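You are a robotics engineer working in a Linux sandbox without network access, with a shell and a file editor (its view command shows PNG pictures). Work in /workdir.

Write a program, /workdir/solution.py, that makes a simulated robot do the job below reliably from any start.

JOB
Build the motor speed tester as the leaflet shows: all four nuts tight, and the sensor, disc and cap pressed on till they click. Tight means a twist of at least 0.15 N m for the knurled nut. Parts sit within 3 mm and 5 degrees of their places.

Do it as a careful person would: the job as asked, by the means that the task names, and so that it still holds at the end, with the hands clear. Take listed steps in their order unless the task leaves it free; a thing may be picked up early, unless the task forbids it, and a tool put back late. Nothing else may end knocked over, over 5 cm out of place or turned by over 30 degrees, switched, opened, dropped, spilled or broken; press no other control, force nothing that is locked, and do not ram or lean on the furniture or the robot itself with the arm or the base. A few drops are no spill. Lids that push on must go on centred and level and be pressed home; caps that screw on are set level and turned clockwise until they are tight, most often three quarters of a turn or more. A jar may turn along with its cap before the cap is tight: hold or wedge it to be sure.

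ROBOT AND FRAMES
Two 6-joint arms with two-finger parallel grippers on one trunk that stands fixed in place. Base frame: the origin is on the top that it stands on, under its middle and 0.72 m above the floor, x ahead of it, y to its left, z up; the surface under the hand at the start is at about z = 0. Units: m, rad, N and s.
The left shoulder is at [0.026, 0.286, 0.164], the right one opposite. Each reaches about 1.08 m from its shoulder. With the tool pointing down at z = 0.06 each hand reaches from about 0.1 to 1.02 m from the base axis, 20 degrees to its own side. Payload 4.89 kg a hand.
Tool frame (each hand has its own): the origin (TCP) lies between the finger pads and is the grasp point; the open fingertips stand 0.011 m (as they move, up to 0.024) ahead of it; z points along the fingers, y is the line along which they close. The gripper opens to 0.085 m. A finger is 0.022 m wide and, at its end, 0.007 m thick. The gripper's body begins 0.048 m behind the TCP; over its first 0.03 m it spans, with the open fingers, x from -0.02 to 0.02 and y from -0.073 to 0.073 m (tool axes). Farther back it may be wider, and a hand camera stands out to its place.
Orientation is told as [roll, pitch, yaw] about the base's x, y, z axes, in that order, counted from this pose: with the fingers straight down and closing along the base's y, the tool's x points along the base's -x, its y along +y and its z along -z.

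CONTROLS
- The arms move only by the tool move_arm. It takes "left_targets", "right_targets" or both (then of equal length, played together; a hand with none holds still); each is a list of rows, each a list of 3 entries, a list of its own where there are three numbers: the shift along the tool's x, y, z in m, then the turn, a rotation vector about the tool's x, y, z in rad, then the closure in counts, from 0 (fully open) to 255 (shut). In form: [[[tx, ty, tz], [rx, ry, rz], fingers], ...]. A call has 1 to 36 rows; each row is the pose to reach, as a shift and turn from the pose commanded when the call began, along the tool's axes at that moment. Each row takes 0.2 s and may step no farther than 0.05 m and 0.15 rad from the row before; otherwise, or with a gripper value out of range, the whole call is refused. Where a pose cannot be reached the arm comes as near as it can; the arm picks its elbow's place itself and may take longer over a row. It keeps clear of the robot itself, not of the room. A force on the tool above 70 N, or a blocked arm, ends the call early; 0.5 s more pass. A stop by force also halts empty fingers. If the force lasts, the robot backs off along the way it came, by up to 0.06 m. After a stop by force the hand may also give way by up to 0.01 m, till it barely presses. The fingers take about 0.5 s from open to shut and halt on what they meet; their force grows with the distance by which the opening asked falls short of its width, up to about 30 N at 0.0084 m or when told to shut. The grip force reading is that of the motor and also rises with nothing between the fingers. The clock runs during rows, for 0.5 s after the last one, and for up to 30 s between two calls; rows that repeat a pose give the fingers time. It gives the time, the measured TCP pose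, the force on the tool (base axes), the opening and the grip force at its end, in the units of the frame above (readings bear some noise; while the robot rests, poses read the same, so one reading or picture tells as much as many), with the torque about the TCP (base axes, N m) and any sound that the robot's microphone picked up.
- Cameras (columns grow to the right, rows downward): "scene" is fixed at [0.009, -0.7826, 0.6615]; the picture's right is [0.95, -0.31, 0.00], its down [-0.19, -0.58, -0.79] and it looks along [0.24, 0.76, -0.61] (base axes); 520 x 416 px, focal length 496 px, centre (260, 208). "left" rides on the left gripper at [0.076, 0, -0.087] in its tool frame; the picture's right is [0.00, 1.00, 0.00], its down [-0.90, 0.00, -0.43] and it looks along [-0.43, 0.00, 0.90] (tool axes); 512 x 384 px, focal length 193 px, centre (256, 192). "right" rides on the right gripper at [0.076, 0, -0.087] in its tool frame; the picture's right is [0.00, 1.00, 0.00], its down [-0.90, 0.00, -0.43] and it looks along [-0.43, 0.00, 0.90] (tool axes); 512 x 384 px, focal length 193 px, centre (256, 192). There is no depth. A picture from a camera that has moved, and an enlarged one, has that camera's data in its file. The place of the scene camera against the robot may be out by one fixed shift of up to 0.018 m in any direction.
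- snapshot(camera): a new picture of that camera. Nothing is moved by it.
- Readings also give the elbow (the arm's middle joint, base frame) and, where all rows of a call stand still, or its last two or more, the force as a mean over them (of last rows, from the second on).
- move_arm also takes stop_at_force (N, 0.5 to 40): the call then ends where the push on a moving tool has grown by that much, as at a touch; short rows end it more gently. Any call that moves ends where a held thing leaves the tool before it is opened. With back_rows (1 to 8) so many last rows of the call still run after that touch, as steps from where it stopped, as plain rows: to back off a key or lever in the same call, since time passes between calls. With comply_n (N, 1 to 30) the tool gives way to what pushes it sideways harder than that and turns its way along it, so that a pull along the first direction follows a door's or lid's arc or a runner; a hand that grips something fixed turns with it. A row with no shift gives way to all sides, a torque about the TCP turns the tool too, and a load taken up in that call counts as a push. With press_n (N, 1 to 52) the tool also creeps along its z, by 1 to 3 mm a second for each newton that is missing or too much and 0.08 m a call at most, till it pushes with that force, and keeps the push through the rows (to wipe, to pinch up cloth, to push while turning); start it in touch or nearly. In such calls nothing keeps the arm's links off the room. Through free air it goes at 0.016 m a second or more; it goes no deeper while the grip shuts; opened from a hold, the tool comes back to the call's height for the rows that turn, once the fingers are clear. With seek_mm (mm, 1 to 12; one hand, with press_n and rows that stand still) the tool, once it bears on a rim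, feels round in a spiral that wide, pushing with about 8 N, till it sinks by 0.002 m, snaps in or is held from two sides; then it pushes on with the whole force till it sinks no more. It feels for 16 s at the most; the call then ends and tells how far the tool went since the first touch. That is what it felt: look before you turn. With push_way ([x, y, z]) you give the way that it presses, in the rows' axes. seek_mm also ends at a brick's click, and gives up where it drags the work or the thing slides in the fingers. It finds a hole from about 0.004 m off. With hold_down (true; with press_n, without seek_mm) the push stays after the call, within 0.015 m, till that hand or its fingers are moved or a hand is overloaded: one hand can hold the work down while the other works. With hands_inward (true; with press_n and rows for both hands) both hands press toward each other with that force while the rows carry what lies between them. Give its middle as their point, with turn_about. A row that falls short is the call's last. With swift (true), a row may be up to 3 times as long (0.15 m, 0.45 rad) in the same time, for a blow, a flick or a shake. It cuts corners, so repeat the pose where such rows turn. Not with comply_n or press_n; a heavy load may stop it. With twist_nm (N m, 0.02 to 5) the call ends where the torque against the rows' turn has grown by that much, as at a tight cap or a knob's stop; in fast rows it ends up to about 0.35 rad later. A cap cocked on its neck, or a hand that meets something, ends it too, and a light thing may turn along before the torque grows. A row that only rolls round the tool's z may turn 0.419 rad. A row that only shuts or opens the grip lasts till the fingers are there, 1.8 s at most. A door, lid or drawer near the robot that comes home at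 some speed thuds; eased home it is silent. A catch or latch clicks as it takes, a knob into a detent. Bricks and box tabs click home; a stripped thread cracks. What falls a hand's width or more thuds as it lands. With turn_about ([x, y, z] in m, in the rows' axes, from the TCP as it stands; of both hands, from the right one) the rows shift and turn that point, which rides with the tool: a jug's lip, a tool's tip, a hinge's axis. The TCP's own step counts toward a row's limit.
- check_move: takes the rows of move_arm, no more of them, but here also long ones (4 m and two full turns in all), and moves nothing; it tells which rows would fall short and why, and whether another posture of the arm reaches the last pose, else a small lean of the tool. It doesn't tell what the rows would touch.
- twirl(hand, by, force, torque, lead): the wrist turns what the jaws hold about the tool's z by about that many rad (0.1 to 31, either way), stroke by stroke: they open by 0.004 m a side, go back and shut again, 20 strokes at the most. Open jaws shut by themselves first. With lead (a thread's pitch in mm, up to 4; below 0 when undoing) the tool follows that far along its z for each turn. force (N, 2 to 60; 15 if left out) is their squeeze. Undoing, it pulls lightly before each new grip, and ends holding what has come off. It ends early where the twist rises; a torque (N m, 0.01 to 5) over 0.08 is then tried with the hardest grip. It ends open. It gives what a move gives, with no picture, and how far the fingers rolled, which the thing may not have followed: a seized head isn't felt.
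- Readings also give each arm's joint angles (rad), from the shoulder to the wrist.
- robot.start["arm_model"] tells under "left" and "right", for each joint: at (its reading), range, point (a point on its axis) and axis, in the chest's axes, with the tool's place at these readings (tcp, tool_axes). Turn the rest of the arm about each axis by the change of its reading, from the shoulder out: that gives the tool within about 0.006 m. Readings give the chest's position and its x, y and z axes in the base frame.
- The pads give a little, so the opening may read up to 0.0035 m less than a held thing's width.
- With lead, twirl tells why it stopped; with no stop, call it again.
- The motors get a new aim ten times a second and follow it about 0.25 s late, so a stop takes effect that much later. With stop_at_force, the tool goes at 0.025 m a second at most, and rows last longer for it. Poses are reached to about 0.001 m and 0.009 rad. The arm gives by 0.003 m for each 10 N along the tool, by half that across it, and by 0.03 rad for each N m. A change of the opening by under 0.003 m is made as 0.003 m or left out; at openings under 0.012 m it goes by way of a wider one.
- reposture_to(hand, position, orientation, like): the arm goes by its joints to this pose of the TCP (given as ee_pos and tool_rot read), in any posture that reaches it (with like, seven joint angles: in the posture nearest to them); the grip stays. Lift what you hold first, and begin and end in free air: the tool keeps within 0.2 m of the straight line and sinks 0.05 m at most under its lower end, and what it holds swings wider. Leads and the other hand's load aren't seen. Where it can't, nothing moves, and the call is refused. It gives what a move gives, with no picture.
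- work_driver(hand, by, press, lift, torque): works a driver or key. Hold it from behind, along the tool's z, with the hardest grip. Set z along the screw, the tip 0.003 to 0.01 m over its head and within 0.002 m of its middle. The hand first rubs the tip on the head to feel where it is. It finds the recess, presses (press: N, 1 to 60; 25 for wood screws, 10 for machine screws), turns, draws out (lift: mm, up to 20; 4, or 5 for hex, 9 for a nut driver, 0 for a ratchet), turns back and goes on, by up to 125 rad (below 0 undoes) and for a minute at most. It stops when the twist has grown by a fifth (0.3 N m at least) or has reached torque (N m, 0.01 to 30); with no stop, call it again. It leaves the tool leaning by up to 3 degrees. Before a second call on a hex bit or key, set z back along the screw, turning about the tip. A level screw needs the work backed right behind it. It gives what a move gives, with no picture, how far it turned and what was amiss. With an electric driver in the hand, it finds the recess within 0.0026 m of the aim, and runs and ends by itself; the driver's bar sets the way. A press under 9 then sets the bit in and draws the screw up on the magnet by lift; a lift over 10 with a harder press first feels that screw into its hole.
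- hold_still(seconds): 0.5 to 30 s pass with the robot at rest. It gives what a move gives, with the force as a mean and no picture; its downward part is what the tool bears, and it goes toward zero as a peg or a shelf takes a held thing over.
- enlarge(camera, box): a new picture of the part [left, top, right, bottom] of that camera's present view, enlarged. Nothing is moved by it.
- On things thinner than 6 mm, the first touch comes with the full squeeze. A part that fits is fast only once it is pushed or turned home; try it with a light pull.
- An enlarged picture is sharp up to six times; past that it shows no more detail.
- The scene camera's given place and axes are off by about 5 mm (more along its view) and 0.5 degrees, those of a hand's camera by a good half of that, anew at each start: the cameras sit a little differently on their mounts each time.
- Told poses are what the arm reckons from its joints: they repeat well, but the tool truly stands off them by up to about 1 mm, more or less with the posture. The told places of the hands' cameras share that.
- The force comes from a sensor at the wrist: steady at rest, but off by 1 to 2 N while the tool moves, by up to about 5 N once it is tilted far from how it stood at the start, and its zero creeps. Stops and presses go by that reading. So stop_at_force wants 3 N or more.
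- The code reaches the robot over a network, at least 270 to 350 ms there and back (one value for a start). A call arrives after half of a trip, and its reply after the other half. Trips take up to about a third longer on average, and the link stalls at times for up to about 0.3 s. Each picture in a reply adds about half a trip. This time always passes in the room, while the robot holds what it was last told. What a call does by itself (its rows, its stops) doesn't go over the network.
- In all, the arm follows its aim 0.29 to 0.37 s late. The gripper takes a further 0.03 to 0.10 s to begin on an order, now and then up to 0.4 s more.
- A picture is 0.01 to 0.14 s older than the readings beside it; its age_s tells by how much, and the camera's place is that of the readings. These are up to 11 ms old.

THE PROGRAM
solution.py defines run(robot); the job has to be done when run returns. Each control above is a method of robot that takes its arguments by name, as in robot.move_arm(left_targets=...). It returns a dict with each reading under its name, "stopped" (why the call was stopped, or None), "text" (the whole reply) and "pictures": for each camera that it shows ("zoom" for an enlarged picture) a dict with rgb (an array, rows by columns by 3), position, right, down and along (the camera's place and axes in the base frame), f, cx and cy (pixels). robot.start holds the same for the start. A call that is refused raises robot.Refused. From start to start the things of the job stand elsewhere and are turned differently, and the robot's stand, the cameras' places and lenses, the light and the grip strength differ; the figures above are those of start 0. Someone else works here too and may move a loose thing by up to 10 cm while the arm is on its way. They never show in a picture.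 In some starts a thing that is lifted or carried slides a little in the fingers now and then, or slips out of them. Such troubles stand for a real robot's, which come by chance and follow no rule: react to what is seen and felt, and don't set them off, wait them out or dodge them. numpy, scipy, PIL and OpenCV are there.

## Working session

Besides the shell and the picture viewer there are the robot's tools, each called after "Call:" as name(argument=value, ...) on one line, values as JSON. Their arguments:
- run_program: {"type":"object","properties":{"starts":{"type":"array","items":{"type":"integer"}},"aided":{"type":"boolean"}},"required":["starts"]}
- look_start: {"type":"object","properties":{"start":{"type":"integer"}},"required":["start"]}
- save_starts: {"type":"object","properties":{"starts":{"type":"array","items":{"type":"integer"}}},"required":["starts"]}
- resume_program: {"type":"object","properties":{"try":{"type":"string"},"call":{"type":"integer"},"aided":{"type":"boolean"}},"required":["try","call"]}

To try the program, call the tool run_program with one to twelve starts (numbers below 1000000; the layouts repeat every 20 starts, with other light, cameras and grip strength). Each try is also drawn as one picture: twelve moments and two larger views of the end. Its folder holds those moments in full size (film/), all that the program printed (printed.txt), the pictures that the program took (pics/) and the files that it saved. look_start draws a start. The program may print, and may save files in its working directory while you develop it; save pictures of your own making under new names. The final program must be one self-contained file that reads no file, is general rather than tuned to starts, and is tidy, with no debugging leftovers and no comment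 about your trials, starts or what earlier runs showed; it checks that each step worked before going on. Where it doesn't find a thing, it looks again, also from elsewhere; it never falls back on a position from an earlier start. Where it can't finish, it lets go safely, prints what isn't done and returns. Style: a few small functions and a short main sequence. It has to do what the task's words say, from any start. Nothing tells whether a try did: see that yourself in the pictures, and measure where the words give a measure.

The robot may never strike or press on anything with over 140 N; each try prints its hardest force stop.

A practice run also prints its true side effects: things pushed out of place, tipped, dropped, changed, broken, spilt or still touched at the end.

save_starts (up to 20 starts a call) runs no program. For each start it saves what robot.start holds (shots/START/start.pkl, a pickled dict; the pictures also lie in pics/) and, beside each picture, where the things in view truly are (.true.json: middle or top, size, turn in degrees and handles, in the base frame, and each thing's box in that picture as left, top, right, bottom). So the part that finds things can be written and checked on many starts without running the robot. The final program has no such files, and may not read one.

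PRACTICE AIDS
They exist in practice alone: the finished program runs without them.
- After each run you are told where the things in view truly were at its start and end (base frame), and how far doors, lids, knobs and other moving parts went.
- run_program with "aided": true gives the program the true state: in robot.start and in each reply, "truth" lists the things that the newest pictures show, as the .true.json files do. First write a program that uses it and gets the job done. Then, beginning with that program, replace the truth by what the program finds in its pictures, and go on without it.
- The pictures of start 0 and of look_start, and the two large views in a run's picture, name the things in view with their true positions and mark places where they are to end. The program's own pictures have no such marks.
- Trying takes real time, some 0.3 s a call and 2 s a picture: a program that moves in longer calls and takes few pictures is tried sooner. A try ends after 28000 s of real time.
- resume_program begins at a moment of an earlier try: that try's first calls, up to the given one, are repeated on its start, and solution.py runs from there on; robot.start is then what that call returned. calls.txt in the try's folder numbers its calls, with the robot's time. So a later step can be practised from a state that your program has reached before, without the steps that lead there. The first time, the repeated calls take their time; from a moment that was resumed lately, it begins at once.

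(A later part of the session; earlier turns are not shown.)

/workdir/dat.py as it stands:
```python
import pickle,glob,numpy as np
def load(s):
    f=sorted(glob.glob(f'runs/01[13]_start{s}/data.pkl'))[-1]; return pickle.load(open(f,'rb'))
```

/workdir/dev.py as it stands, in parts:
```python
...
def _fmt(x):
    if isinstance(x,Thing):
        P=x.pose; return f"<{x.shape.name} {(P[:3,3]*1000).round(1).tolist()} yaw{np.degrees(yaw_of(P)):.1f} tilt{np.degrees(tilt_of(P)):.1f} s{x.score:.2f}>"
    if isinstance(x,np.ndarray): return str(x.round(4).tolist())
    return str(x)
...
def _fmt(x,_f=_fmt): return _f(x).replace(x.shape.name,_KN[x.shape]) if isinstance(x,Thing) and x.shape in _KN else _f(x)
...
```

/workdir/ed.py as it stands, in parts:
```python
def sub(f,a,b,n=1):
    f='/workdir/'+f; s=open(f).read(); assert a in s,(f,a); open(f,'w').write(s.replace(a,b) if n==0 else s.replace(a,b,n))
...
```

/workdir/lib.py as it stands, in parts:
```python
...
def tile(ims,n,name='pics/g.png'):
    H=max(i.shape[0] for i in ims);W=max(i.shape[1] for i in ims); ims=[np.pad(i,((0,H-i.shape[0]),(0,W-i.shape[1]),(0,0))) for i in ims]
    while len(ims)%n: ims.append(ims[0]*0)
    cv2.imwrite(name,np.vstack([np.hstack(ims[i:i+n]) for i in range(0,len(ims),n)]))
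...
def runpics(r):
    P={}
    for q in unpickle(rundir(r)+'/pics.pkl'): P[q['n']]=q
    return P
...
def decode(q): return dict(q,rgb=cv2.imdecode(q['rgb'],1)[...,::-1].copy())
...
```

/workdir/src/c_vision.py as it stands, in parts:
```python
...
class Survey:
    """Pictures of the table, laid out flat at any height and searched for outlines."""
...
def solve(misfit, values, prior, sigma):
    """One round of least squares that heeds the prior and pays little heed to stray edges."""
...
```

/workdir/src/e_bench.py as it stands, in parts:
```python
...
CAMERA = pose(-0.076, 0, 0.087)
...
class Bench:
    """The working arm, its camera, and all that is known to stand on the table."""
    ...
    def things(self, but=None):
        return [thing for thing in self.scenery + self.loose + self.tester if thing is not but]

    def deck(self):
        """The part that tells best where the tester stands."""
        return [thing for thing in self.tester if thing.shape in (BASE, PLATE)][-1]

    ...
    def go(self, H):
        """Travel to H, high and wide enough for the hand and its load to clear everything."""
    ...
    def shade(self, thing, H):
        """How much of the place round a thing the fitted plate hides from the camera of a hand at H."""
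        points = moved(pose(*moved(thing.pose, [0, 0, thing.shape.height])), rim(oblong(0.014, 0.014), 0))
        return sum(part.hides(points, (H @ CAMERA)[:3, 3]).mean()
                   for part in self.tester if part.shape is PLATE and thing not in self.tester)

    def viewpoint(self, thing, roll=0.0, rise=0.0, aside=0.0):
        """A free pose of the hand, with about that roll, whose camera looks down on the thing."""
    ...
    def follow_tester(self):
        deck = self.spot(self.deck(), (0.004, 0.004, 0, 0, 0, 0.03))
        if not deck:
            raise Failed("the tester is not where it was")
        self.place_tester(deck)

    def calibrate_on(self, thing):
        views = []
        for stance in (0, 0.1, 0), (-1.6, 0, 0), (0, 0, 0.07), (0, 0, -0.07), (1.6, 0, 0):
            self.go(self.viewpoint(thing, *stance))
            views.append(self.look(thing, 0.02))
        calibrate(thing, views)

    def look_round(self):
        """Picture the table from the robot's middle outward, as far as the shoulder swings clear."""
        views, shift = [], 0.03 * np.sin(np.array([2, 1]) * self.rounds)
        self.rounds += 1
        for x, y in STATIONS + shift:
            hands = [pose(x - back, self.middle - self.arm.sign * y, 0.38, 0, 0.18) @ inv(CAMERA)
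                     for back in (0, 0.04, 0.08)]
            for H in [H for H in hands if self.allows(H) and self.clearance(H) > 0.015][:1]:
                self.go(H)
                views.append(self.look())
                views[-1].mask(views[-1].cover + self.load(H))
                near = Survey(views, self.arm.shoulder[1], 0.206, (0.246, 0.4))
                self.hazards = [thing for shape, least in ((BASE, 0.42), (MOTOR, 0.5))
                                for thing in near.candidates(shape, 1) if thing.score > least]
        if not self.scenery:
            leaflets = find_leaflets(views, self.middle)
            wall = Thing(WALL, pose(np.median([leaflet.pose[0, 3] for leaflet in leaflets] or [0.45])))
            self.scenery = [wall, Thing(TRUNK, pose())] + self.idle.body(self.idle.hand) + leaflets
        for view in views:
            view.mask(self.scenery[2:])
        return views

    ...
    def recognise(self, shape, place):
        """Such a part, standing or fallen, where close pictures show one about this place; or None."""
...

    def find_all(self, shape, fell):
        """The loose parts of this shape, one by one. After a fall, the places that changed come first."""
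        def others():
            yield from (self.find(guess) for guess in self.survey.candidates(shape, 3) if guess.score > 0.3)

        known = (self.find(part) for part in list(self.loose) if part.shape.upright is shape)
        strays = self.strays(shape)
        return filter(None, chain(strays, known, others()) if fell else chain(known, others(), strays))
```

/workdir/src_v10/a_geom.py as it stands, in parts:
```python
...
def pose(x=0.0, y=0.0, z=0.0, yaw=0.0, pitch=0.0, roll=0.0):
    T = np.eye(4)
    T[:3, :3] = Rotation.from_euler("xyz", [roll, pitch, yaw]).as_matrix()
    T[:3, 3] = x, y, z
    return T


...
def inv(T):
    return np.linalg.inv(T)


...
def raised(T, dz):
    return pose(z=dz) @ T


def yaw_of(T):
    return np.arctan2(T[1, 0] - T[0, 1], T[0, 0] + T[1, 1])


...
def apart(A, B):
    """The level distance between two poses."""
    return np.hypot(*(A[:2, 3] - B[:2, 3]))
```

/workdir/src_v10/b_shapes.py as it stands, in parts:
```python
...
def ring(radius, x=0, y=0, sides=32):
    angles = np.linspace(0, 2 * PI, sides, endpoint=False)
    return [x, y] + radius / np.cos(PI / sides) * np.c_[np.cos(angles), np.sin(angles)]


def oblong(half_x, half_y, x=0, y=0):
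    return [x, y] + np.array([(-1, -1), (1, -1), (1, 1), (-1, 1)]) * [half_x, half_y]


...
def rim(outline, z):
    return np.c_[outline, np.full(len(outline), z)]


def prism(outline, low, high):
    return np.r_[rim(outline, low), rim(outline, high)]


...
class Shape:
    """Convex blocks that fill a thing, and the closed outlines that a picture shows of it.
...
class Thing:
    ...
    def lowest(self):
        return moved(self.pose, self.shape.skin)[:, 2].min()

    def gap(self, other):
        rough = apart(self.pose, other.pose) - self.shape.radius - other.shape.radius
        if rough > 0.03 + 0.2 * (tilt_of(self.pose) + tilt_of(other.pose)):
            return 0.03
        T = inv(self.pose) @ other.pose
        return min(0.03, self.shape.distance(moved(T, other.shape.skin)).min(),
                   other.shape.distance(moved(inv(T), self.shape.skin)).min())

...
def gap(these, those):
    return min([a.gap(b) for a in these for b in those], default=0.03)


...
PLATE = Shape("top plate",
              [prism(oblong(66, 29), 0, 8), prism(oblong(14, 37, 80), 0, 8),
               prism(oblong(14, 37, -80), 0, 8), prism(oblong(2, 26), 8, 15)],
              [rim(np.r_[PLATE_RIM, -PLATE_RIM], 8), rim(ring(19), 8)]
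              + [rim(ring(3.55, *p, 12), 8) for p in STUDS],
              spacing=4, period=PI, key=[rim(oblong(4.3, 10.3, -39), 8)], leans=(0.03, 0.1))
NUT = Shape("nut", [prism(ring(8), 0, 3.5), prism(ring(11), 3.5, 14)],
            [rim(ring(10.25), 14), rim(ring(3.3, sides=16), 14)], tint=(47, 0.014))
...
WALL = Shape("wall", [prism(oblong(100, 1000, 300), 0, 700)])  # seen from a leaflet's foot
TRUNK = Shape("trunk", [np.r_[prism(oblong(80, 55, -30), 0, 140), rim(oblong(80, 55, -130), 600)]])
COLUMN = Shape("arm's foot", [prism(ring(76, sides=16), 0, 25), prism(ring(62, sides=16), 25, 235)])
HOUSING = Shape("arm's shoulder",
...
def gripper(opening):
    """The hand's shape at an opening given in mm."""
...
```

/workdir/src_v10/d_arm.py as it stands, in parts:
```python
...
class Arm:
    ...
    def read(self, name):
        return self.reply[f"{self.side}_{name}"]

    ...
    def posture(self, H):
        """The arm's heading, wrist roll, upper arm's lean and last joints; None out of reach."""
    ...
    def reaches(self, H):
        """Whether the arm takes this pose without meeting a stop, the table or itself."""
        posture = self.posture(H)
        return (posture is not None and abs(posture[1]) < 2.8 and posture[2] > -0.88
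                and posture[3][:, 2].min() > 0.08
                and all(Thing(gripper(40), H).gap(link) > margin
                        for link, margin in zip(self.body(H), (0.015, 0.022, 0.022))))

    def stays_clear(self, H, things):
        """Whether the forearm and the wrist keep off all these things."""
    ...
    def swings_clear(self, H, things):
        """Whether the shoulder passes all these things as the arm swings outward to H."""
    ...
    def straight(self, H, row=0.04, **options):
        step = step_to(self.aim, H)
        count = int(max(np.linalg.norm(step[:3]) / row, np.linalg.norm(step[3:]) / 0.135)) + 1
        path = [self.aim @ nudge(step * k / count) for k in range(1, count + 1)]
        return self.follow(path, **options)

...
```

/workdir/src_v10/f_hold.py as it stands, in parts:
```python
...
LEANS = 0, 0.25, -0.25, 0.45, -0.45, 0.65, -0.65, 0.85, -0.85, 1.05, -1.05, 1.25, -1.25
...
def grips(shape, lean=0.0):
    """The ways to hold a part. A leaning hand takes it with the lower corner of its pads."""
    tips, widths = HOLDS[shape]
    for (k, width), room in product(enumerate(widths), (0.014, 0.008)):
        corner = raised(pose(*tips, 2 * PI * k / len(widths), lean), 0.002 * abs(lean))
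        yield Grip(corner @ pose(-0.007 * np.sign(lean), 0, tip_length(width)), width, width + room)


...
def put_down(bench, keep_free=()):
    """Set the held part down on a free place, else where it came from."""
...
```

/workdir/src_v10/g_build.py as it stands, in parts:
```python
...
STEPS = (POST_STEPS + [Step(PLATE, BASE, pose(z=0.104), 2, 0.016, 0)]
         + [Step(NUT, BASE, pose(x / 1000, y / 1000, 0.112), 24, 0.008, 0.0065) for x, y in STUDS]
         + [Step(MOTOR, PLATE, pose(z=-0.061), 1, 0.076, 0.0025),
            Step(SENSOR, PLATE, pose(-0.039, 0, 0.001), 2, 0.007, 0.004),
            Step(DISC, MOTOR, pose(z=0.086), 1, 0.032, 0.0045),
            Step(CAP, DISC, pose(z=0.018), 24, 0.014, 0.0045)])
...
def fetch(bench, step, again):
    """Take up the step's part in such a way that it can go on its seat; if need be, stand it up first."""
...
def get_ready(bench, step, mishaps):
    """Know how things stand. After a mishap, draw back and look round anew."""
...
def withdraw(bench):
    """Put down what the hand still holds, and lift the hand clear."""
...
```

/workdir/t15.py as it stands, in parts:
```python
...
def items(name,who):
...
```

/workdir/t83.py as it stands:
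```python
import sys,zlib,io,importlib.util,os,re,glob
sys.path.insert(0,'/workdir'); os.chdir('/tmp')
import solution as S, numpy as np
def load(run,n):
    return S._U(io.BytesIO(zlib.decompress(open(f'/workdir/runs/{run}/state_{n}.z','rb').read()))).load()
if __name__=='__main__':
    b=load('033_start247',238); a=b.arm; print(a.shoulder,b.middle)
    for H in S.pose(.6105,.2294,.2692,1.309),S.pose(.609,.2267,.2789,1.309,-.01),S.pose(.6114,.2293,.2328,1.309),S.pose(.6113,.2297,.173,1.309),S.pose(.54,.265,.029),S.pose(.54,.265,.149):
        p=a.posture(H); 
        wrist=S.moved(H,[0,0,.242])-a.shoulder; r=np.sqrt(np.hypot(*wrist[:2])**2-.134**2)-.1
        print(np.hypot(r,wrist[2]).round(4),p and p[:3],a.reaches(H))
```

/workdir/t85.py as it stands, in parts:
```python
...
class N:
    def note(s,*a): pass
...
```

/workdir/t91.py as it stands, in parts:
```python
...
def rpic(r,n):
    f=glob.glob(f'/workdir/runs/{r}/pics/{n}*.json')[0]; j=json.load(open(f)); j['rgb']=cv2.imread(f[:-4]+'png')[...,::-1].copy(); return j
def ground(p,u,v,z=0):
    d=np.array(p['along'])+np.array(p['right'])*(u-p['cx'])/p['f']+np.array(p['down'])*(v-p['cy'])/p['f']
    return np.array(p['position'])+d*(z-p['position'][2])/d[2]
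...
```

View /workdir/pics/g.png

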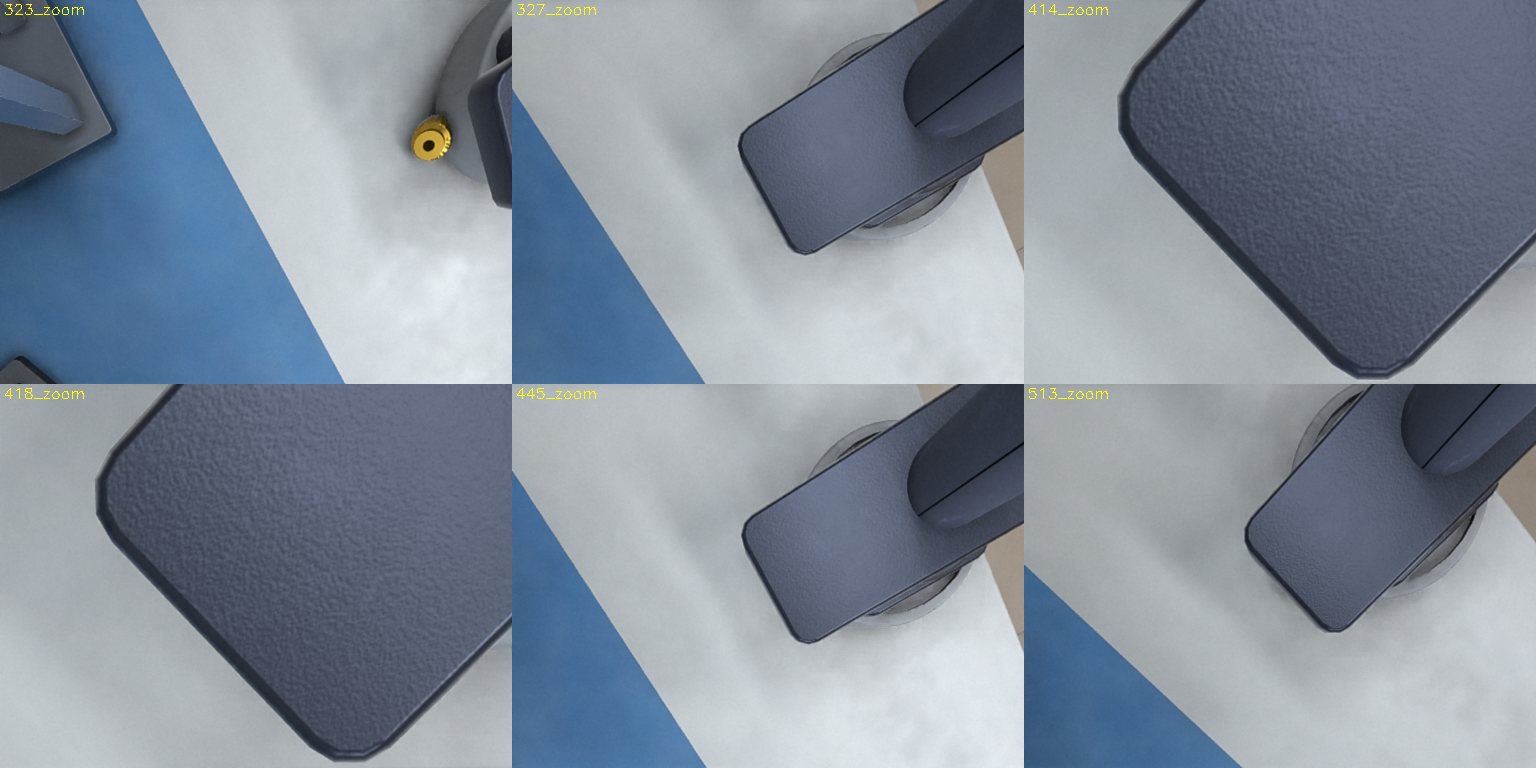

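```bash
cd /workdir && python3 - <<'E'
from t91 import *
r='036_start277'
def ray(n,u,v):
    p=rpic(r,n); s=p['rgb'].shape[1]/512
    d=np.array(p['along'])+np.array(p['right'])*(u*s-p['cx'])/p['f']+np.array(p['down'])*(v*s-p['cy'])/p['f']; return np.array(p['position']),d/np.linalg.norm(d)
def tri(*obs):
    A=0;b=0
    for o in obs:
        c,d=ray(*o); M=np.eye(3)-np.outer(d,d); A=A+M; b=b+M@c
    x=np.linalg.solve(A,b); return x,[round(float(np.linalg.norm(np.cross(x-ray(*o)[0],ray(*o)[1]))),4) for o in obs]
print(tri(('327_zoom',226,146),('323_zoom',468,82),('202_zoom',468,82)))
print(tri(('327_zoom',294,256),('323_zoom',498,208),('202_zoom',500,208)))
for z in .06,.08,.1,.12,.14:
    p=rpic(r,'327_zoom'); print(z,ground(p,222,140,z),ground(p,290,262,z))
ims=[]
for n in '182_right','188_right','193_right': 
    p=rpic(r,n); print(n,p['position'])
for f in sorted(glob.glob('runs/036_start27[16]/pics/*_right.json'))[:0]: print(f)
ims=[cv2.resize(cv2.imread(f'runs/036_start{n}/pics/000_scene.png'),None,fx=1.5,fy=1.5,interpolation=cv2.INTER_CUBIC) for n in (277,274,276,271)]
tile(ims,2)
E
```

```text
(array([ 0.0724, -0.0269,  0.0887]), [0.0006, 0.0001, 0.0007])
(array([0.0689, 0.0278, 0.0797]), [0.0004, 0.0006, 0.0009])
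0.06 [ 0.0713 -0.0367  0.06  ] [0.0708 0.0311 0.06  ]
0.08 [ 0.0725 -0.0314  0.08  ] [0.0721 0.0296 0.08  ]
0.1 [ 0.0737 -0.0262  0.1   ] [0.0733 0.028  0.1   ]
0.12 [ 0.0749 -0.021   0.12  ] [0.0746 0.0264 0.12  ]
0.14 [ 0.0762 -0.0158  0.14  ] [0.0759 0.0248 0.14  ]
182_right [0.2675, 0.1844, 0.3793]
188_right [0.2677, -0.1068, 0.3796]
193_right [0.267, -0.3962, 0.3795]
```

View /workdir/pics/g.png

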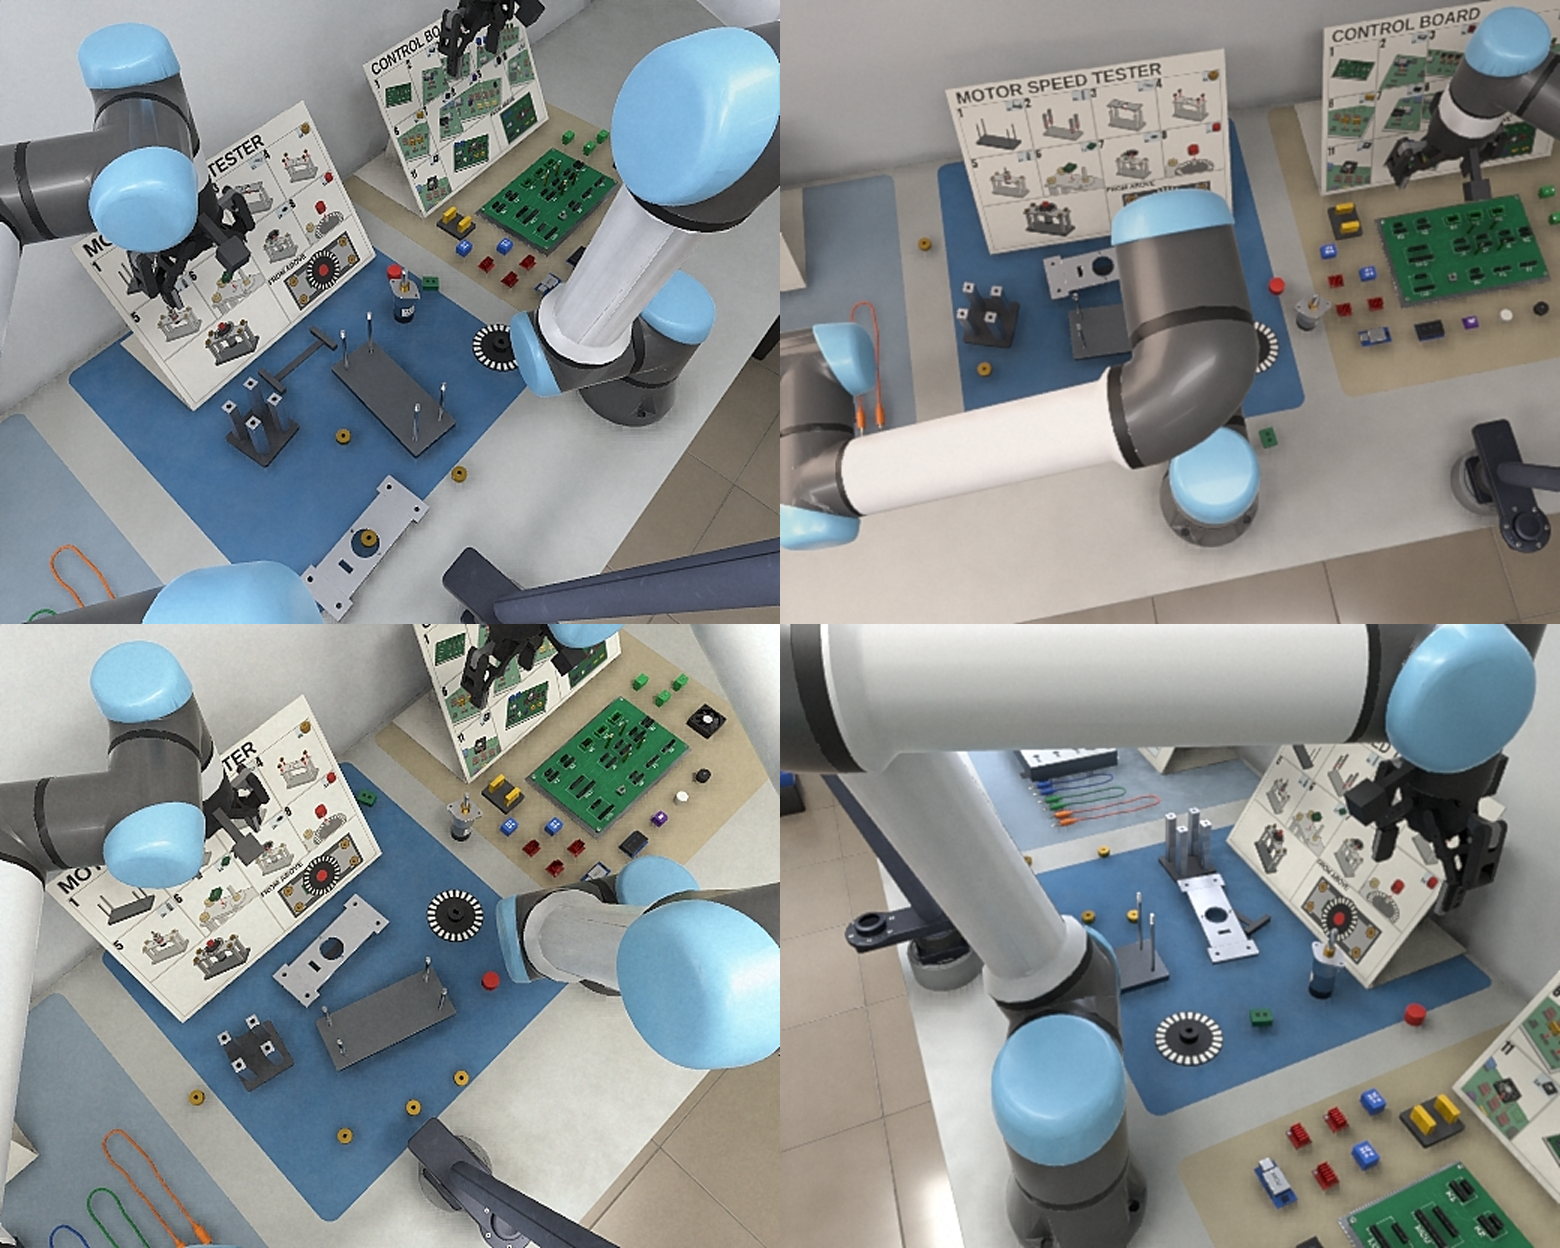

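```bash
cd /workdir && python3 - <<'E'
import glob,re,ast,numpy as np
for run in sorted(glob.glob('runs/02[467]*')):
    try: L=open(run+'/log.txt').read().split('\n')
    except: continue
    out=[];cur=None
    for l in L:
        if l.startswith('## DROPPED'): cur=[l[11:]]; out.append(cur)
        elif cur is not None and l.startswith('## LANDED') and len(cur)==1: cur.append(l[10:].split(' changes')[0].split(' ',1)[1][:170])
        elif cur is not None and l.startswith(('## FITTED','## LOST')): cur.append(l[3:]); cur=None
    for o in out:
        if o[0].startswith(('nut','cap')):
            pts=re.findall(r'\(\[(-?[\d.]+), (-?[\d.]+), (-?[\d.]+)\], (-?[\d.]+)\)',o[1]) if len(o)>1 else []
            print(run[5:],o[0],[p for p in pts if float(p[2])<.1],o[2:] )
E
```

```text
024_start102 cap [0.3937, -0.1335, 0.1] None [('0.352', '-0.213', '0.01', '180')] []
024_start102 nut [0.3024, 0.0706, 0.1] None [('0.216', '0.193', '0.007', '0'), ('0.403', '-0.064', '0.007', '0'), ('0.498', '0.055', '0.007', '0'), ('0.286', '0.25', '0.007', '0')] []
024_start103 nut [0.2756, -0.3719, 0.1] None [('0.351', '-0.191', '0.007', '0'), ('0.317', '-0.384', '0.011', '90'), ('0.272', '0.093', '0.007', '0'), ('0.463', '0.098', '0.007', '0')] []
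024_start103 cap [0.2651, -0.2736, 0.1] None [('0.26', '-0.301', '0.01', '0')] []
024_start104 nut [0.3432, -0.2203, 0.1] None [('0.223', '0.018', '0.007', '0'), ('0.277', '0.069', '0.007', '0'), ('0.352', '-0.079', '0.011', '90'), ('0.307', '0.231', '0.007', '0')] []
024_start107 nut [0.2548, 0.129, 0.1] None [('0.27', '0.133', '0.01', '48'), ('0.473', '0.026', '0.007', '0'), ('0.514', '0.17', '0.007', '0'), ('0.207', '0.143', '0.007', '0')] []
024_start107 cap [0.4147, -0.2635, 0.1] None [('0.515', '-0.278', '0.013', '90')] []
024_start108 cap [0.2813, -0.1755, 0.1] None [('0.349', '-0.224', '0.024', '0')] []
024_start108 nut [0.2815, -0.1188, 0.1] None [('0.414', '0.14', '0.007', '0'), ('0.49', '0.146', '0.007', '0'), ('0.281', '-0.089', '0.007', '0'), ('0.171', '0.038', '0.007', '0')] []
024_start111 cap [0.3148, 0.1044, 0.1] None [('0.315', '0.084', '0.01', '180')] []
024_start111 nut [0.3336, -0.1908, 0.1] None [('0.175', '0.206', '0.007', '0'), ('0.292', '-0.014', '0.007', '0'), ('0.312', '0.177', '0.007', '0'), ('0.265', '-0.226', '0.007', '0')] []
024_start113 cap [0.2557, 0.0124, 0.1] None [('0.179', '0.065', '0.01', '180')] []
024_start113 nut [0.2689, -0.0053, 0.1] None [('0.398', '0.177', '0.007', '0'), ('0.301', '0.062', '0.007', '0'), ('0.271', '-0.132', '0.011', '90'), ('0.34', '0.176', '0.007', '0')] []
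024_start114 cap [0.4087, 0.3239, 0.1] None [('0.495', '0.391', '0.01', '0')] []
024_start114 nut [0.3128, 0.6284, 0.1] None [('0.243', '0.487', '0.007', '0'), ('0.327', '0.732', '0.007', '0'), ('0.568', '0.807', '0.007', '0'), ('0.425', '0.617', '0.011', '90')] []
024_start118 cap [0.2538, 0.0056, 0.1] None [('0.291', '0.004', '0.01', '0')] []
024_start118 nut [0.2629, -0.0348, 0.1] None [('0.229', '0.123', '0.007', '0'), ('0.1', '-0.344', '0.011', '90'), ('0.248', '-0.193', '0.007', '0'), ('0.249', '-0.107', '0.007', '0')] []
026_start120 nut 6/6 [0.213, 0.056, 0.178] [('0.353', '0.202', '0.007', '0'), ('0.156', '-0.156', '0.007', '0'), ('0.203', '-0.023', '0.007', '0'), ('0.215', '0.077', '0.025', '90')] []
026_start122 nut 3/8 [0.284, -0.059, 0.178] [('0.225', '0.06', '0.007', '0'), ('0.403', '-0.064', '0.007', '0'), ('0.498', '0.054', '0.007', '0'), ('0.286', '0.25', '0.007', '0')] []
026_start124 nut 9/13 [0.256, -0.116, 0.178] [('0.223', '0.018', '0.007', '0'), ('0.277', '0.069', '0.007', '0'), ('0.249', '-0.05', '0.007', '0'), ('0.307', '0.231', '0.007', '0')] []
026_start125 nut 2/8 [0.332, 0.506, 0.178] [('0.173', '0.584', '0.007', '0'), ('0.451', '0.648', '0.007', '0'), ('0.297', '0.632', '0.007', '0'), ('0.292', '0.71', '0.007', '0')] []
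026_start135 nut 8/16 [0.332, -0.13, 0.177] [('0.357', '0.187', '0.007', '0'), ('0.177', '-0.086', '0.007', '0'), ('0.206', '0.101', '0.007', '0')] []
027_start141 nut 13/18 [0.261, 0.592, 0.178] [('0.17', '0.571', '0.007', '0'), ('0.215', '0.766', '0.007', '0'), ('0.255', '0.656', '0.007', '0'), ('0.436', '0.565', '0.007', '0')] ['FITTED nut 1']
027_start141 nut 5/5 [0.315, 0.594, 0.178] [('-0.204', '0.792', '-0.713', '180'), ('0.215', '0.766', '0.007', '0'), ('0.436', '0.565', '0.007', '0')] ['FITTED nut 1']
027_start146 nut 2/8 [0.344, 0.581, 0.178] [('0.311', '0.847', '0.007', '0'), ('0.369', '0.838', '0.007', '0'), ('0.42', '0.643', '0.007', '0'), ('0.321', '0.704', '0.007', '0')] ['FITTED nut 1']
027_start146 nut 3/8 [0.31, 0.685, 0.178] [('0.311', '0.817', '0.007', '0'), ('0.369', '0.838', '0.007', '0')] ['FITTED nut 1']
027_start146 nut 8/9 [0.264, 0.585, 0.178] [('0.295', '0.591', '0.021', '0')] ['LOST nut']
027_start149 nut 5/6 [0.35, -0.213, 0.178] [('0.332', '0.076', '0.007', '0'), ('0.476', '0.192', '0.007', '0'), ('0.248', '-0.266', '0.007', '180')] ['FITTED nut 1']
027_start149 cap 5/8 [0.312, -0.141, 0.217] [('0.335', '-0.269', '0.013', '90')] ['FITTED cap 1']
027_start150 nut 4/10 [0.327, 0.532, 0.179] [('0.259', '0.641', '0.007', '0'), ('0.493', '0.673', '0.007', '0'), ('0.227', '0.817', '0.007', '0')] ['FITTED nut 1']
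027_start150 nut 10/10 [0.393, 0.558, 0.178] [('0.493', '0.673', '0.007', '0')] ['FITTED nut 1']
027_start150 nut 1/8 [0.41, 0.662, 0.178] [('0.434', '0.766', '0.007', '0')] ['FITTED nut 1']
027_start152 nut 3/9 [0.333, 0.544, 0.179] [('0.25', '0.56', '0.007', '0'), ('0.226', '0.459', '0.007', '0'), ('0.282', '0.679', '0.007', '0'), ('0.262', '0.634', '0.007', '0')] ['FITTED nut 1']
027_start152 nut 5/8 [0.346, 0.438, 0.178] [('0.25', '0.56', '0.007', '0'), ('0.225', '0.459', '0.007', '0'), ('0.242', '0.441', '0.007', '0')] ['FITTED nut 1']
027_start152 nut 5/10 [0.313, 0.608, 0.178] [('0.288', '0.621', '0.007', '0')] ['FITTED nut 1']
027_start153 nut 4/9 [0.285, -0.113, 0.178] [('0.398', '0.177', '0.007', '0'), ('0.26', '-0.088', '0.011', '90'), ('0.341', '0.176', '0.007', '0')] ['FITTED nut 1']
027_start153 nut 8/8 [0.376, -0.046, 0.178] [('0.409', '0.173', '0.007', '180'), ('0.26', '-0.088', '0.011', '90')] ['LOST nut']
027_start154 nut 2/9 [0.31, 0.605, 0.178] [('0.568', '0.807', '0.007', '0'), ('0.257', '0.635', '0.007', '0')] ['FITTED nut 1']
027_start154 nut 9/10 [0.332, 0.568, 0.178] [('0.214', '0.817', '0.007', '180')] ['FITTED nut 3']
027_start154 cap 2/9 [0.368, 0.32, 0.217] [('0.377', '0.241', '0.013', '90')] ['FITTED cap 1']
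027_start157 nut 10/10 [0.395, -0.136, 0.178] [('0.264', '0.014', '0.007', '180'), ('0.156', '-0.123', '0.007', '0'), ('0.187', '0.03', '0.007', '0'), ('0.318', '-0.052', '0.007', '0')] ['FITTED nut 1']
027_start159 nut 7/8 [0.351, 0.529, 0.177] [('0.275', '0.749', '0.007', '0'), ('0.232', '0.803', '0.007', '0'), ('0.235', '0.651', '0.007', '0')] ['FITTED nut 1']
027_start159 nut 4/6 [0.331, 0.695, 0.178] [('0.303', '0.724', '0.007', '0')] ['FITTED nut 1']
```

```bash
cd /workdir && cp -r src src_v11 && python3 - <<'E'
from ed import sub
f='src/b_shapes.py'
sub(f,'''TRUNK = Shape("trunk", [np.r_[prism(oblong(80, 55, -30), 0, 140), rim(oblong(80, 55, -130), 600)]])
''','''TRUNK = Shape("trunk", [prism(ring(50, sides=16), 0, 65), prism(oblong(97, 29, -24), 65, 90),
                        np.r_[prism(oblong(80, 55, -30), 90, 140), rim(oblong(80, 55, -130), 600)]])
''')
f='src/e_bench.py'
sub(f,'''        """How much of the place round a thing the fitted plate hides from the camera of a hand at H."""''',
'''        """How much of the place round a thing the plate or the trunk hides from a hand's camera at H."""''')
sub(f,'''                   for part in self.tester if part.shape is PLATE and thing not in self.tester)''',
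'''                   for part in self.tester + self.scenery
                   if part.shape in (PLATE, TRUNK) and thing not in self.tester)''')
sub(f,'''    def look_round(self):''','''    def look_round(self, lean=0.18):''')
sub(f,'''0.38, 0, 0.18) @ inv(CAMERA)''','''0.38, 0, lean) @ inv(CAMERA)''')
sub(f,'''    def find_all(self, shape, fell):''','''    def runaways(self, shape):
        """The parts of this shape that lie off the mat, toward the table's near edge."""
        strip = Survey(self.look_round(lean=0.6), self.middle, -0.04, (0.14, 0.7))
        self.hazards, guesses = [], strip.guesses(shape, (0.0,))
        while guesses:
            place = max(guesses, key=lambda guess: guess.score).pose
            self.robot.note("RUNAWAY", *sorted(guesses, key=lambda guess: -guess.score)[:4])
            guesses = [guess for guess in guesses if apart(guess.pose, place) > 0.05]
            with suppress(OutOfReach):
                yield self.recognise(shape, place)

    def find_all(self, shape, fell):''')
sub(f,'''        return filter(None, chain(strays, known, others()) if fell else chain(known, others(), strays))''',
'''        nearby = chain(strays, known, others()) if fell else chain(known, others(), strays)
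        return filter(None, chain(nearby, self.runaways(shape)))''')
E
cat > mkres.py <<'E'
import base64,sys
b=lambda r,n: base64.b64encode(open(f'/workdir/runs/{r}/state_{n}.z','rb').read()).decode()
open('x_res.py','w').write(f'''
_ST={{'left':(353,'{b("032_start234",295)}'),'right':(149,'{b("033_start257",135)}')}}
def _run(robot):
    global _RESUME
    side='left' if robot.start['left_ee_pos'][0]>.15 and robot.start['left_opening']<.07 else 'right'
    _RESUME=_ST[side]
    b=Bench(robot); b.arm.aim=b.arm.hand; b.arm.opening=.04; b.idle.aim=b.idle.hand; b.mount[:]=0
    b.scenery[1]=Thing(TRUNK,pose())
    b.arm.straight(raised(b.arm.aim,.02)); b.calibrate_on(b.deck()); b.go(b.viewpoint(b.deck())); b.follow_tester()
    b.loose=[t for t in b.loose if t.shape is not NUT]
    _fa=Bench.find_all
    Bench.find_all=lambda s,shape,fell:(p for p in _fa(s,shape,fell) if p.pose[0,3]<.1 or side=='left')
    if side=='right': Bench.strays=lambda s,shape:iter(())
    step=STEPS[0]
    for mishaps in range(1,4):
        try:
            get_ready(b,step,mishaps); fetch(b,step,True); print('FETCHED',_fmt(b.source)); put_down(b); break
        except (Failed,robot.Refused) as e: print('ERR',e)
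    withdraw(b)
''')
E
python3 mkres.py; EXTRA=x_res.py ./build.sh && echo ok
```

```text
ok
```

Call:
resume_program(try="036_start277", call=149, aided=true)

```text
start 277: the program ran to its end; ended at 746 s after 192 calls; force stops 0; side effects: ts nut2 is still touched; picture: runs/037_start277/film.png
truly, at the start (base frame, m): steel base middle [0.313, -0.152, 0.06], turned 174.0 degrees; square post middle [0.389, 0.042, 0.053], turned -82.0 degrees; square post middle [0.432, 0.049, 0.053], turned -82.0 degrees; square post middle [0.395, -0.001, 0.053], turned -82.0 degrees; square post middle [0.439, 0.005, 0.053], turned -82.0 degrees; top plate middle [0.188, 0.037, 0.008], turned -87.0 degrees; test motor middle [0.406, -0.284, 0.059], turned 95.0 degrees; speed sensor middle [0.412, -0.36, 0.01], turned 132.0 degrees; striped disc middle [0.246, -0.342, 0.009], turned 142.0 degrees; shaft cap middle [0.477, -0.337, 0.01], turned -167.0 degrees; knurled nut middle [0.156, -0.123, 0.007], turned -9.0 degrees; knurled nut middle [0.188, 0.03, 0.007], turned -106.0 degrees; knurled nut middle [0.318, -0.052, 0.007], turned 27.0 degrees; speed tester leaflet middle [0.622, -0.135, 0.133], turned -88.0 degrees; peg board middle [0.414, 0.024, 0.013], turned -82.0 degrees; plate rest middle [0.47, -0.1, 0.006], turned -90.0 degrees
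truly, at the end (base frame, m): steel base middle [0.313, -0.152, 0.06], turned 174.0 degrees; square post middle [0.389, -0.186, 0.059], turned -5.0 degrees; square post middle [0.231, -0.169, 0.059], turned -96.0 degrees; square post middle [0.395, -0.136, 0.059], turned -96.0 degrees; square post middle [0.235, -0.119, 0.059], turned -96.0 degrees; top plate middle [0.313, -0.152, 0.112], turned 174.0 degrees; test motor middle [0.406, -0.284, 0.059], turned 95.0 degrees; speed sensor middle [0.412, -0.36, 0.01], turned 132.0 degrees; striped disc middle [0.246, -0.342, 0.009], turned 142.0 degrees; shaft cap middle [0.477, -0.337, 0.01], turned -167.0 degrees; knurled nut middle [0.216, 0.144, 0.007], turned -176.0 degrees; knurled nut middle [0.156, -0.123, 0.007], turned -9.0 degrees; knurled nut middle [0.058, -0.003, 0.013], turned -67.0 degrees; knurled nut middle [0.318, -0.052, 0.007], turned 27.0 degrees; orange banana plug middle [0.279, 0.305, 0.006], turned -90.0 degrees; orange banana plug middle [0.279, 0.335, 0.006], turned -90.0 degrees
ERR no nut is to be seen within reach
ERR no nut is to be seen within reach
ERR no nut is to be seen within reach
```

```bash
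cd /workdir; grep -n "RUNAWAY\|RECOG\|FAILED\|STOCK\|CAL" runs/037_start277/log.txt | cut -c1-330 | head -50; grep -o "cpu=[0-9]*" runs/037_start277/log.txt | tail -1; python3 - <<'E'
from lib import *
P=runpics('037_start277')
for n,q in P.items():
    t=[t for t in (q['truth'] or []) if t['name']=='knurled nut' and t['centre'][0]<.1]
    if t: print(t[0]); break
print([(n,np.round(q['position'],3).tolist()) for n,q in P.items() if q['position'][0]<.2])
E
```

```text
23:## CAL <top plate [312.8, -153.5, 104.0] yaw173.7 tilt0.0 s0.00> [0.3, -1.3, -1.6, -0.9, 1.1, -4.2]
54:## STOCK peg b(414,23)0.87 nut(318,-53)0.93 nut(216,143)0.92 nut(156,-125)0.87 nut(492,-501)0.30 motor(406,-287)0.59 senso(412,-361)0.60 disc(246,-343)0.67 cap(478,-339)0.89
84:## RECOG 194 nut [492.0, -501.0] None [('NUT_DOWN', 0.64), ('NUT_DOWN', 0.49), ('NUT_DOWN', 0.47)]
106:## RECOG 206 nut [156.0, -125.0] <nut [155.7, -124.5, 0.0] yaw0.0 tilt0.0 s0.90> [('NUT_OVER', 0.97), ('NUT_OVER', 0.94), ('UP', 0.9)]
125:## RUNAWAY <nut [62.0, -3.0, 0.0] yaw0.0 tilt0.0 s0.64> <NUT_OVER [54.0, -3.0, 0.0] yaw0.0 tilt0.0 s0.54> <NUT_LEANING [58.0, -5.0, 0.0] yaw18.9 tilt0.0 s0.48> <NUT_DOWN [56.0, -3.0, 0.0] yaw-18.9 tilt0.0 s0.26>
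135:## RECOG 224 nut [62.0, -3.0] None [('NUT_OVER', 0.69), ('NUT_OVER', 0.66), ('NUT_LEANING', 0.62)]
136:## FAILED no nut is to be seen within reach
163:## STOCK peg b(414,23)0.86 nut(216,143)0.94 nut(318,-53)0.93 nut(156,-125)0.88 nut(62,-3)0.63 motor(406,-287)0.63 senso(412,-361)0.62 disc(246,-343)0.68 cap(478,-339)0.88
193:## RECOG 256 nut [62.0, -3.0] None [('NUT_OVER', 0.66), ('NUT_OVER', 0.66), ('NUT_DOWN', 0.62)]
224:## RUNAWAY <nut [60.0, -3.0, 0.0] yaw0.0 tilt0.0 s0.66> <NUT_OVER [60.0, -3.0, 0.0] yaw0.0 tilt0.0 s0.58> <NUT_LEANING [58.0, -5.0, 0.0] yaw18.9 tilt0.0 s0.55> <NUT_DOWN [54.0, -3.0, 0.0] yaw-18.9 tilt0.0 s0.26>
228:## RECOG 276 nut [60.0, -3.0] None []
229:## FAILED no nut is to be seen within reach
256:## STOCK peg b(414,21)0.86 nut(318,-53)0.93 nut(216,143)0.93 nut(156,-125)0.89 nut(62,-3)0.62 motor(406,-287)0.66 senso(412,-361)0.59 disc(246,-343)0.66 cap(478,-339)0.90
286:## RECOG 308 nut [62.0, -3.0] None [('NUT_OVER', 0.69), ('NUT_OVER', 0.66), ('NUT_LEANING', 0.65)]
308:## RECOG 320 nut [156.0, -125.0] <nut [155.8, -124.3, 0.0] yaw0.0 tilt0.0 s0.93> [('NUT_OVER', 1.0), ('NUT_OVER', 0.97), ('UP', 0.93)]
327:## RUNAWAY <nut [62.0, -3.0, 0.0] yaw0.0 tilt0.0 s0.64> <NUT_OVER [56.0, -3.0, 0.0] yaw0.0 tilt0.0 s0.57> <NUT_LEANING [58.0, -5.0, 0.0] yaw18.9 tilt0.0 s0.52> <NUT_DOWN [56.0, -3.0, 0.0] yaw-18.9 tilt0.0 s0.25>
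337:## RECOG 338 nut [62.0, -3.0] <NUT_LEANING [56.5, -4.9, 0.0] yaw12.4 tilt0.0 s0.62> [('NUT_OVER', 0.69), ('NUT_LEANING', 0.67), ('NUT_OVER', 0.66)]
338:## FAILED no nut is to be seen within reach
cpu=128
{'name': 'knurled nut', 'centre': [0.058, -0.003, 0.013], 'size': [0.022, 0.022, 0.014], 'yaw': -68.0, 'tilt': 123, 'foot_top_z': [-0.002, 0.028]}
[(184, [0.139, -0.143, 0.259]), (200, [0.139, -0.144, 0.259]), (202, [0.138, -0.144, 0.259]), (204, [0.11, -0.127, 0.259]), (206, [0.167, -0.171, 0.259]), (220, [0.15, 0.084, 0.229]), (222, [0.167, 0.066, 0.231]), (224, [0.158, 0.077, 0.231]), (246, [0.139, -0.144, 0.259]), (248, [0.165, 0.056, 0.23]), (250, [0.166, 0.066, 0.231]), (252, [0.15, 0.084, 0.229]), (254, [0.167, 0.065, 0.23]), (256, [0.157, 0.077, 0.23]), (262, [0.139, -0.144, 0.259]), (276, [0.078, 0.014, 0.259]), (298, [0.139, -0.144, 0.259]), (300, [0.164, 0.056, 0.23]), (302, [0.166, 0.066, 0.23]), (304, [0.15, 0.083, 0.229]), (306, [0.166, 0.065, 0.23]), (308, [0.157, 0.077, 0.231]), (314, [0.139, -0.144, 0.259]), (316, [0.138, -0.145, 0.259]), (318, [0.109, -0.126, 0.259]), (320, [0.167, -0.171, 0.259]), (334, [0.15, 0.084, 0.229]), (336, [0.166, 0.064, 0.231]), (338, [0.157, 0.077, 0.23])]
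```

```bash
cd /workdir && cat > t92.py <<'E'
from t83 import *
b=load('033_start257',135); b.scenery[1]=S.Thing(S.TRUNK,S.pose()); b.loose=[t for t in b.loose if t.shape is not S.NUT]
for shape,yaw in (S.NUT_LEANING,.216),(S.NUT_OVER,0):
  part=S.Thing(shape,S.pose(.0565,-.0049,0,yaw)); b.loose.append(part)
  for lean in S.LEANS[3:]:
    for g in list(S.grips(shape,lean))[1::2]:
        H=part.pose@g.pose
        if H[0,2]<.3: continue
        r=[b.arm.reaches(H@S.pose(z=k)) for k in (0,.06,.12)]
        if not all(r): 
            if shape is S.NUT_LEANING: print(lean,'reach',r,b.arm.posture(H) and np.round(b.arm.posture(H)[:3],2))
            continue
        hands=[S.Thing(S.gripper(30),H@S.pose(z=k)) for k in (0,.04,.08)]
        print(shape is S.NUT_OVER,lean,round(S.yaw_of(g.pose),2),[b.arm.stays_clear(H@S.pose(z=k),b.things()) for k in (0,.06,.12)],b.arm.swings_clear(H,b.loose+b.tester),min((round(S.gap(hands,[t]),4),t.shape.name) for t in b.things(part)),round(hands[0].lowest(),4))
  b.loose.pop()
E
python3 t92.py; python3 - <<'E'
from lib import *
P=runpics('037_start277')
tile([cv2.resize(cv2.imdecode(P[n]['rgb'],1),(512,384)) for n in (334,336,338)],3)
E
```

```text
False 0.45 0.0 [True, True, True] True (np.float64(-0.0412), 'trunk') 0.0036
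False -0.45 3.14 [True, True, True] True (np.float64(-0.0167), 'trunk') 0.0036
False 0.65 0.0 [True, True, True] True (np.float64(-0.0116), 'trunk') 0.0033
False -0.65 3.14 [True, True, True] True (np.float64(-0.01), 'trunk') 0.0033
False 0.85 0.0 [True, True, True] True (np.float64(-0.0075), 'trunk') 0.003
False -0.85 3.14 [True, True, True] True (np.float64(-0.0075), 'trunk') 0.003
False 1.05 0.0 [True, True, True] True (np.float64(-0.0045), 'trunk') 0.0029
-1.05 reach [True, np.False_, np.False_] [0.87 2.78 0.49]
False 1.25 0.0 [False, True, True] True (np.float64(-0.0012), 'trunk') -0.0057
-1.25 reach [np.False_, np.False_, np.False_] [0.84 2.92 0.62]
True 0.45 0.0 [True, True, True] True (np.float64(-0.0395), 'trunk') 0.0026
True 0.45 0.26 [True, True, True] True (np.float64(-0.0415), 'trunk') 0.0026
True 0.45 0.52 [True, True, True] True (np.float64(-0.0385), 'trunk') 0.0026
True 0.45 0.79 [True, True, True] True (np.float64(-0.0306), 'trunk') 0.0026
True 0.45 -0.79 [True, True, True] True (np.float64(-0.0353), 'trunk') 0.0026
True 0.45 -0.52 [True, True, True] True (np.float64(-0.04), 'trunk') 0.0026
True 0.45 -0.26 [True, True, True] True (np.float64(-0.0415), 'trunk') 0.0026
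True -0.45 2.36 [True, True, True] True (np.float64(-0.0174), 'trunk') 0.0026
True -0.45 2.62 [True, True, True] True (np.float64(-0.0139), 'trunk') 0.0026
True -0.45 2.88 [True, True, True] True (np.float64(-0.0106), 'trunk') 0.0026
True -0.45 3.14 [True, True, True] True (np.float64(-0.0153), 'trunk') 0.0026
True -0.45 -2.88 [True, True, True] True (np.float64(-0.0162), 'trunk') 0.0026
True -0.45 -2.62 [True, True, True] True (np.float64(-0.0169), 'trunk') 0.0026
True 0.65 0.0 [True, True, True] True (np.float64(-0.0093), 'trunk') 0.0023
True 0.65 0.26 [True, True, True] True (np.float64(-0.0122), 'trunk') 0.0023
True 0.65 0.52 [True, True, True] True (np.float64(-0.0156), 'trunk') 0.0023
True 0.65 0.79 [True, True, True] True (np.float64(-0.0194), 'trunk') 0.0023
True 0.65 1.05 [True, True, True] True (np.float64(-0.0223), 'trunk') 0.0023
True 0.65 -1.05 [True, True, True] True (np.float64(-0.0201), 'trunk') 0.0023
True 0.65 -0.79 [True, True, True] True (np.float64(-0.017), 'trunk') 0.0023
True 0.65 -0.52 [True, True, True] True (np.float64(-0.0136), 'trunk') 0.0023
True 0.65 -0.26 [True, True, True] True (np.float64(-0.0122), 'trunk') 0.0023
True -0.65 2.09 [True, True, True] True (np.float64(-0.0201), 'trunk') 0.0023
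True -0.65 2.36 [True, True, True] True (np.float64(-0.0168), 'trunk') 0.0023
True -0.65 2.62 [True, True, True] True (np.float64(-0.0129), 'trunk') 0.0023
True -0.65 2.88 [True, True, True] True (np.float64(-0.0086), 'trunk') 0.0023
True -0.65 3.14 [True, True, True] True (np.float64(-0.0064), 'trunk') 0.0023
True -0.65 -2.88 [True, True, True] True (np.float64(-0.011), 'trunk') 0.0023
True -0.65 -2.62 [True, True, True] True (np.float64(-0.0156), 'trunk') 0.0023
True 0.85 0.0 [True, True, True] True (np.float64(-0.0039), 'trunk') 0.002
True 0.85 0.26 [True, True, True] True (np.float64(-0.0085), 'trunk') 0.002
True 0.85 0.52 [True, True, True] True (np.float64(-0.0137), 'trunk') 0.002
True 0.85 0.79 [True, True, True] True (np.float64(-0.0176), 'trunk') 0.002
True 0.85 1.05 [True, True, True] True (np.float64(-0.0205), 'trunk') 0.002
True 0.85 -0.79 [False, True, True] True (np.float64(-0.0157), 'trunk') 0.002
True 0.85 -0.52 [False, True, True] True (np.float64(-0.0104), 'trunk') 0.002
True 0.85 -0.26 [False, True, True] True (np.float64(-0.0061), 'trunk') 0.002
True -0.85 2.36 [False, True, True] True (np.float64(-0.0157), 'trunk') 0.002
True -0.85 2.62 [False, True, True] True (np.float64(-0.0104), 'trunk') 0.002
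True -0.85 2.88 [False, True, True] True (np.float64(-0.0061), 'trunk') 0.002
True -0.85 3.14 [True, True, True] True (np.float64(-0.0039), 'trunk') 0.002
True -0.85 -2.88 [True, True, True] True (np.float64(-0.0085), 'trunk') 0.002
True 1.05 0.0 [True, True, True] True (np.float64(-0.001), 'trunk') 0.0019
True 1.05 0.26 [True, True, True] True (np.float64(-0.0055), 'trunk') 0.0019
True 1.05 0.52 [True, True, True] True (np.float64(-0.0108), 'trunk') 0.0019
True 1.05 0.79 [True, True, True] True (np.float64(-0.0151), 'trunk') 0.0019
True 1.05 1.05 [True, True, True] True (np.float64(-0.0182), 'trunk') 0.0019
True 1.05 -0.79 [False, False, True] True (np.float64(-0.0212), 'top plate') 0.0019
True 1.05 -0.52 [False, False, True] True (np.float64(-0.0321), 'top plate') 0.0019
True 1.05 -0.26 [False, False, True] True (np.float64(-0.0031), 'trunk') 0.0019
True -1.05 2.36 [False, False, True] True (np.float64(-0.0212), 'top plate') -0.021
True -1.05 2.62 [False, False, True] True (np.float64(-0.0321), 'top plate') -0.021
True -1.05 2.88 [False, False, True] True (np.float64(-0.0031), 'trunk') -0.021
True -1.05 3.14 [True, True, True] True (np.float64(-0.001), 'trunk') -0.021
True 1.25 0.0 [False, True, True] True (np.float64(0.0023), 'trunk') -0.0067
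True 1.25 0.26 [False, True, True] True (np.float64(-0.0022), 'trunk') -0.0067
True 1.25 0.52 [True, True, True] True (np.float64(-0.0077), 'trunk') -0.0067
True 1.25 0.79 [True, True, True] True (np.float64(-0.0124), 'trunk') -0.0067
True 1.25 1.05 [True, True, False] True (np.float64(-0.0159), 'trunk') -0.0067
True 1.25 -0.79 [False, False, False] True (np.float64(-0.0437), 'base') -0.0067
True 1.25 -0.52 [False, False, False] True (np.float64(-0.0451), 'top plate') -0.0067
True 1.25 -0.26 [False, False, False] True (np.float64(-0.0119), 'top plate') -0.0067
True -1.25 2.36 [False, False, False] True (np.float64(-0.0437), 'base') -0.0478
```

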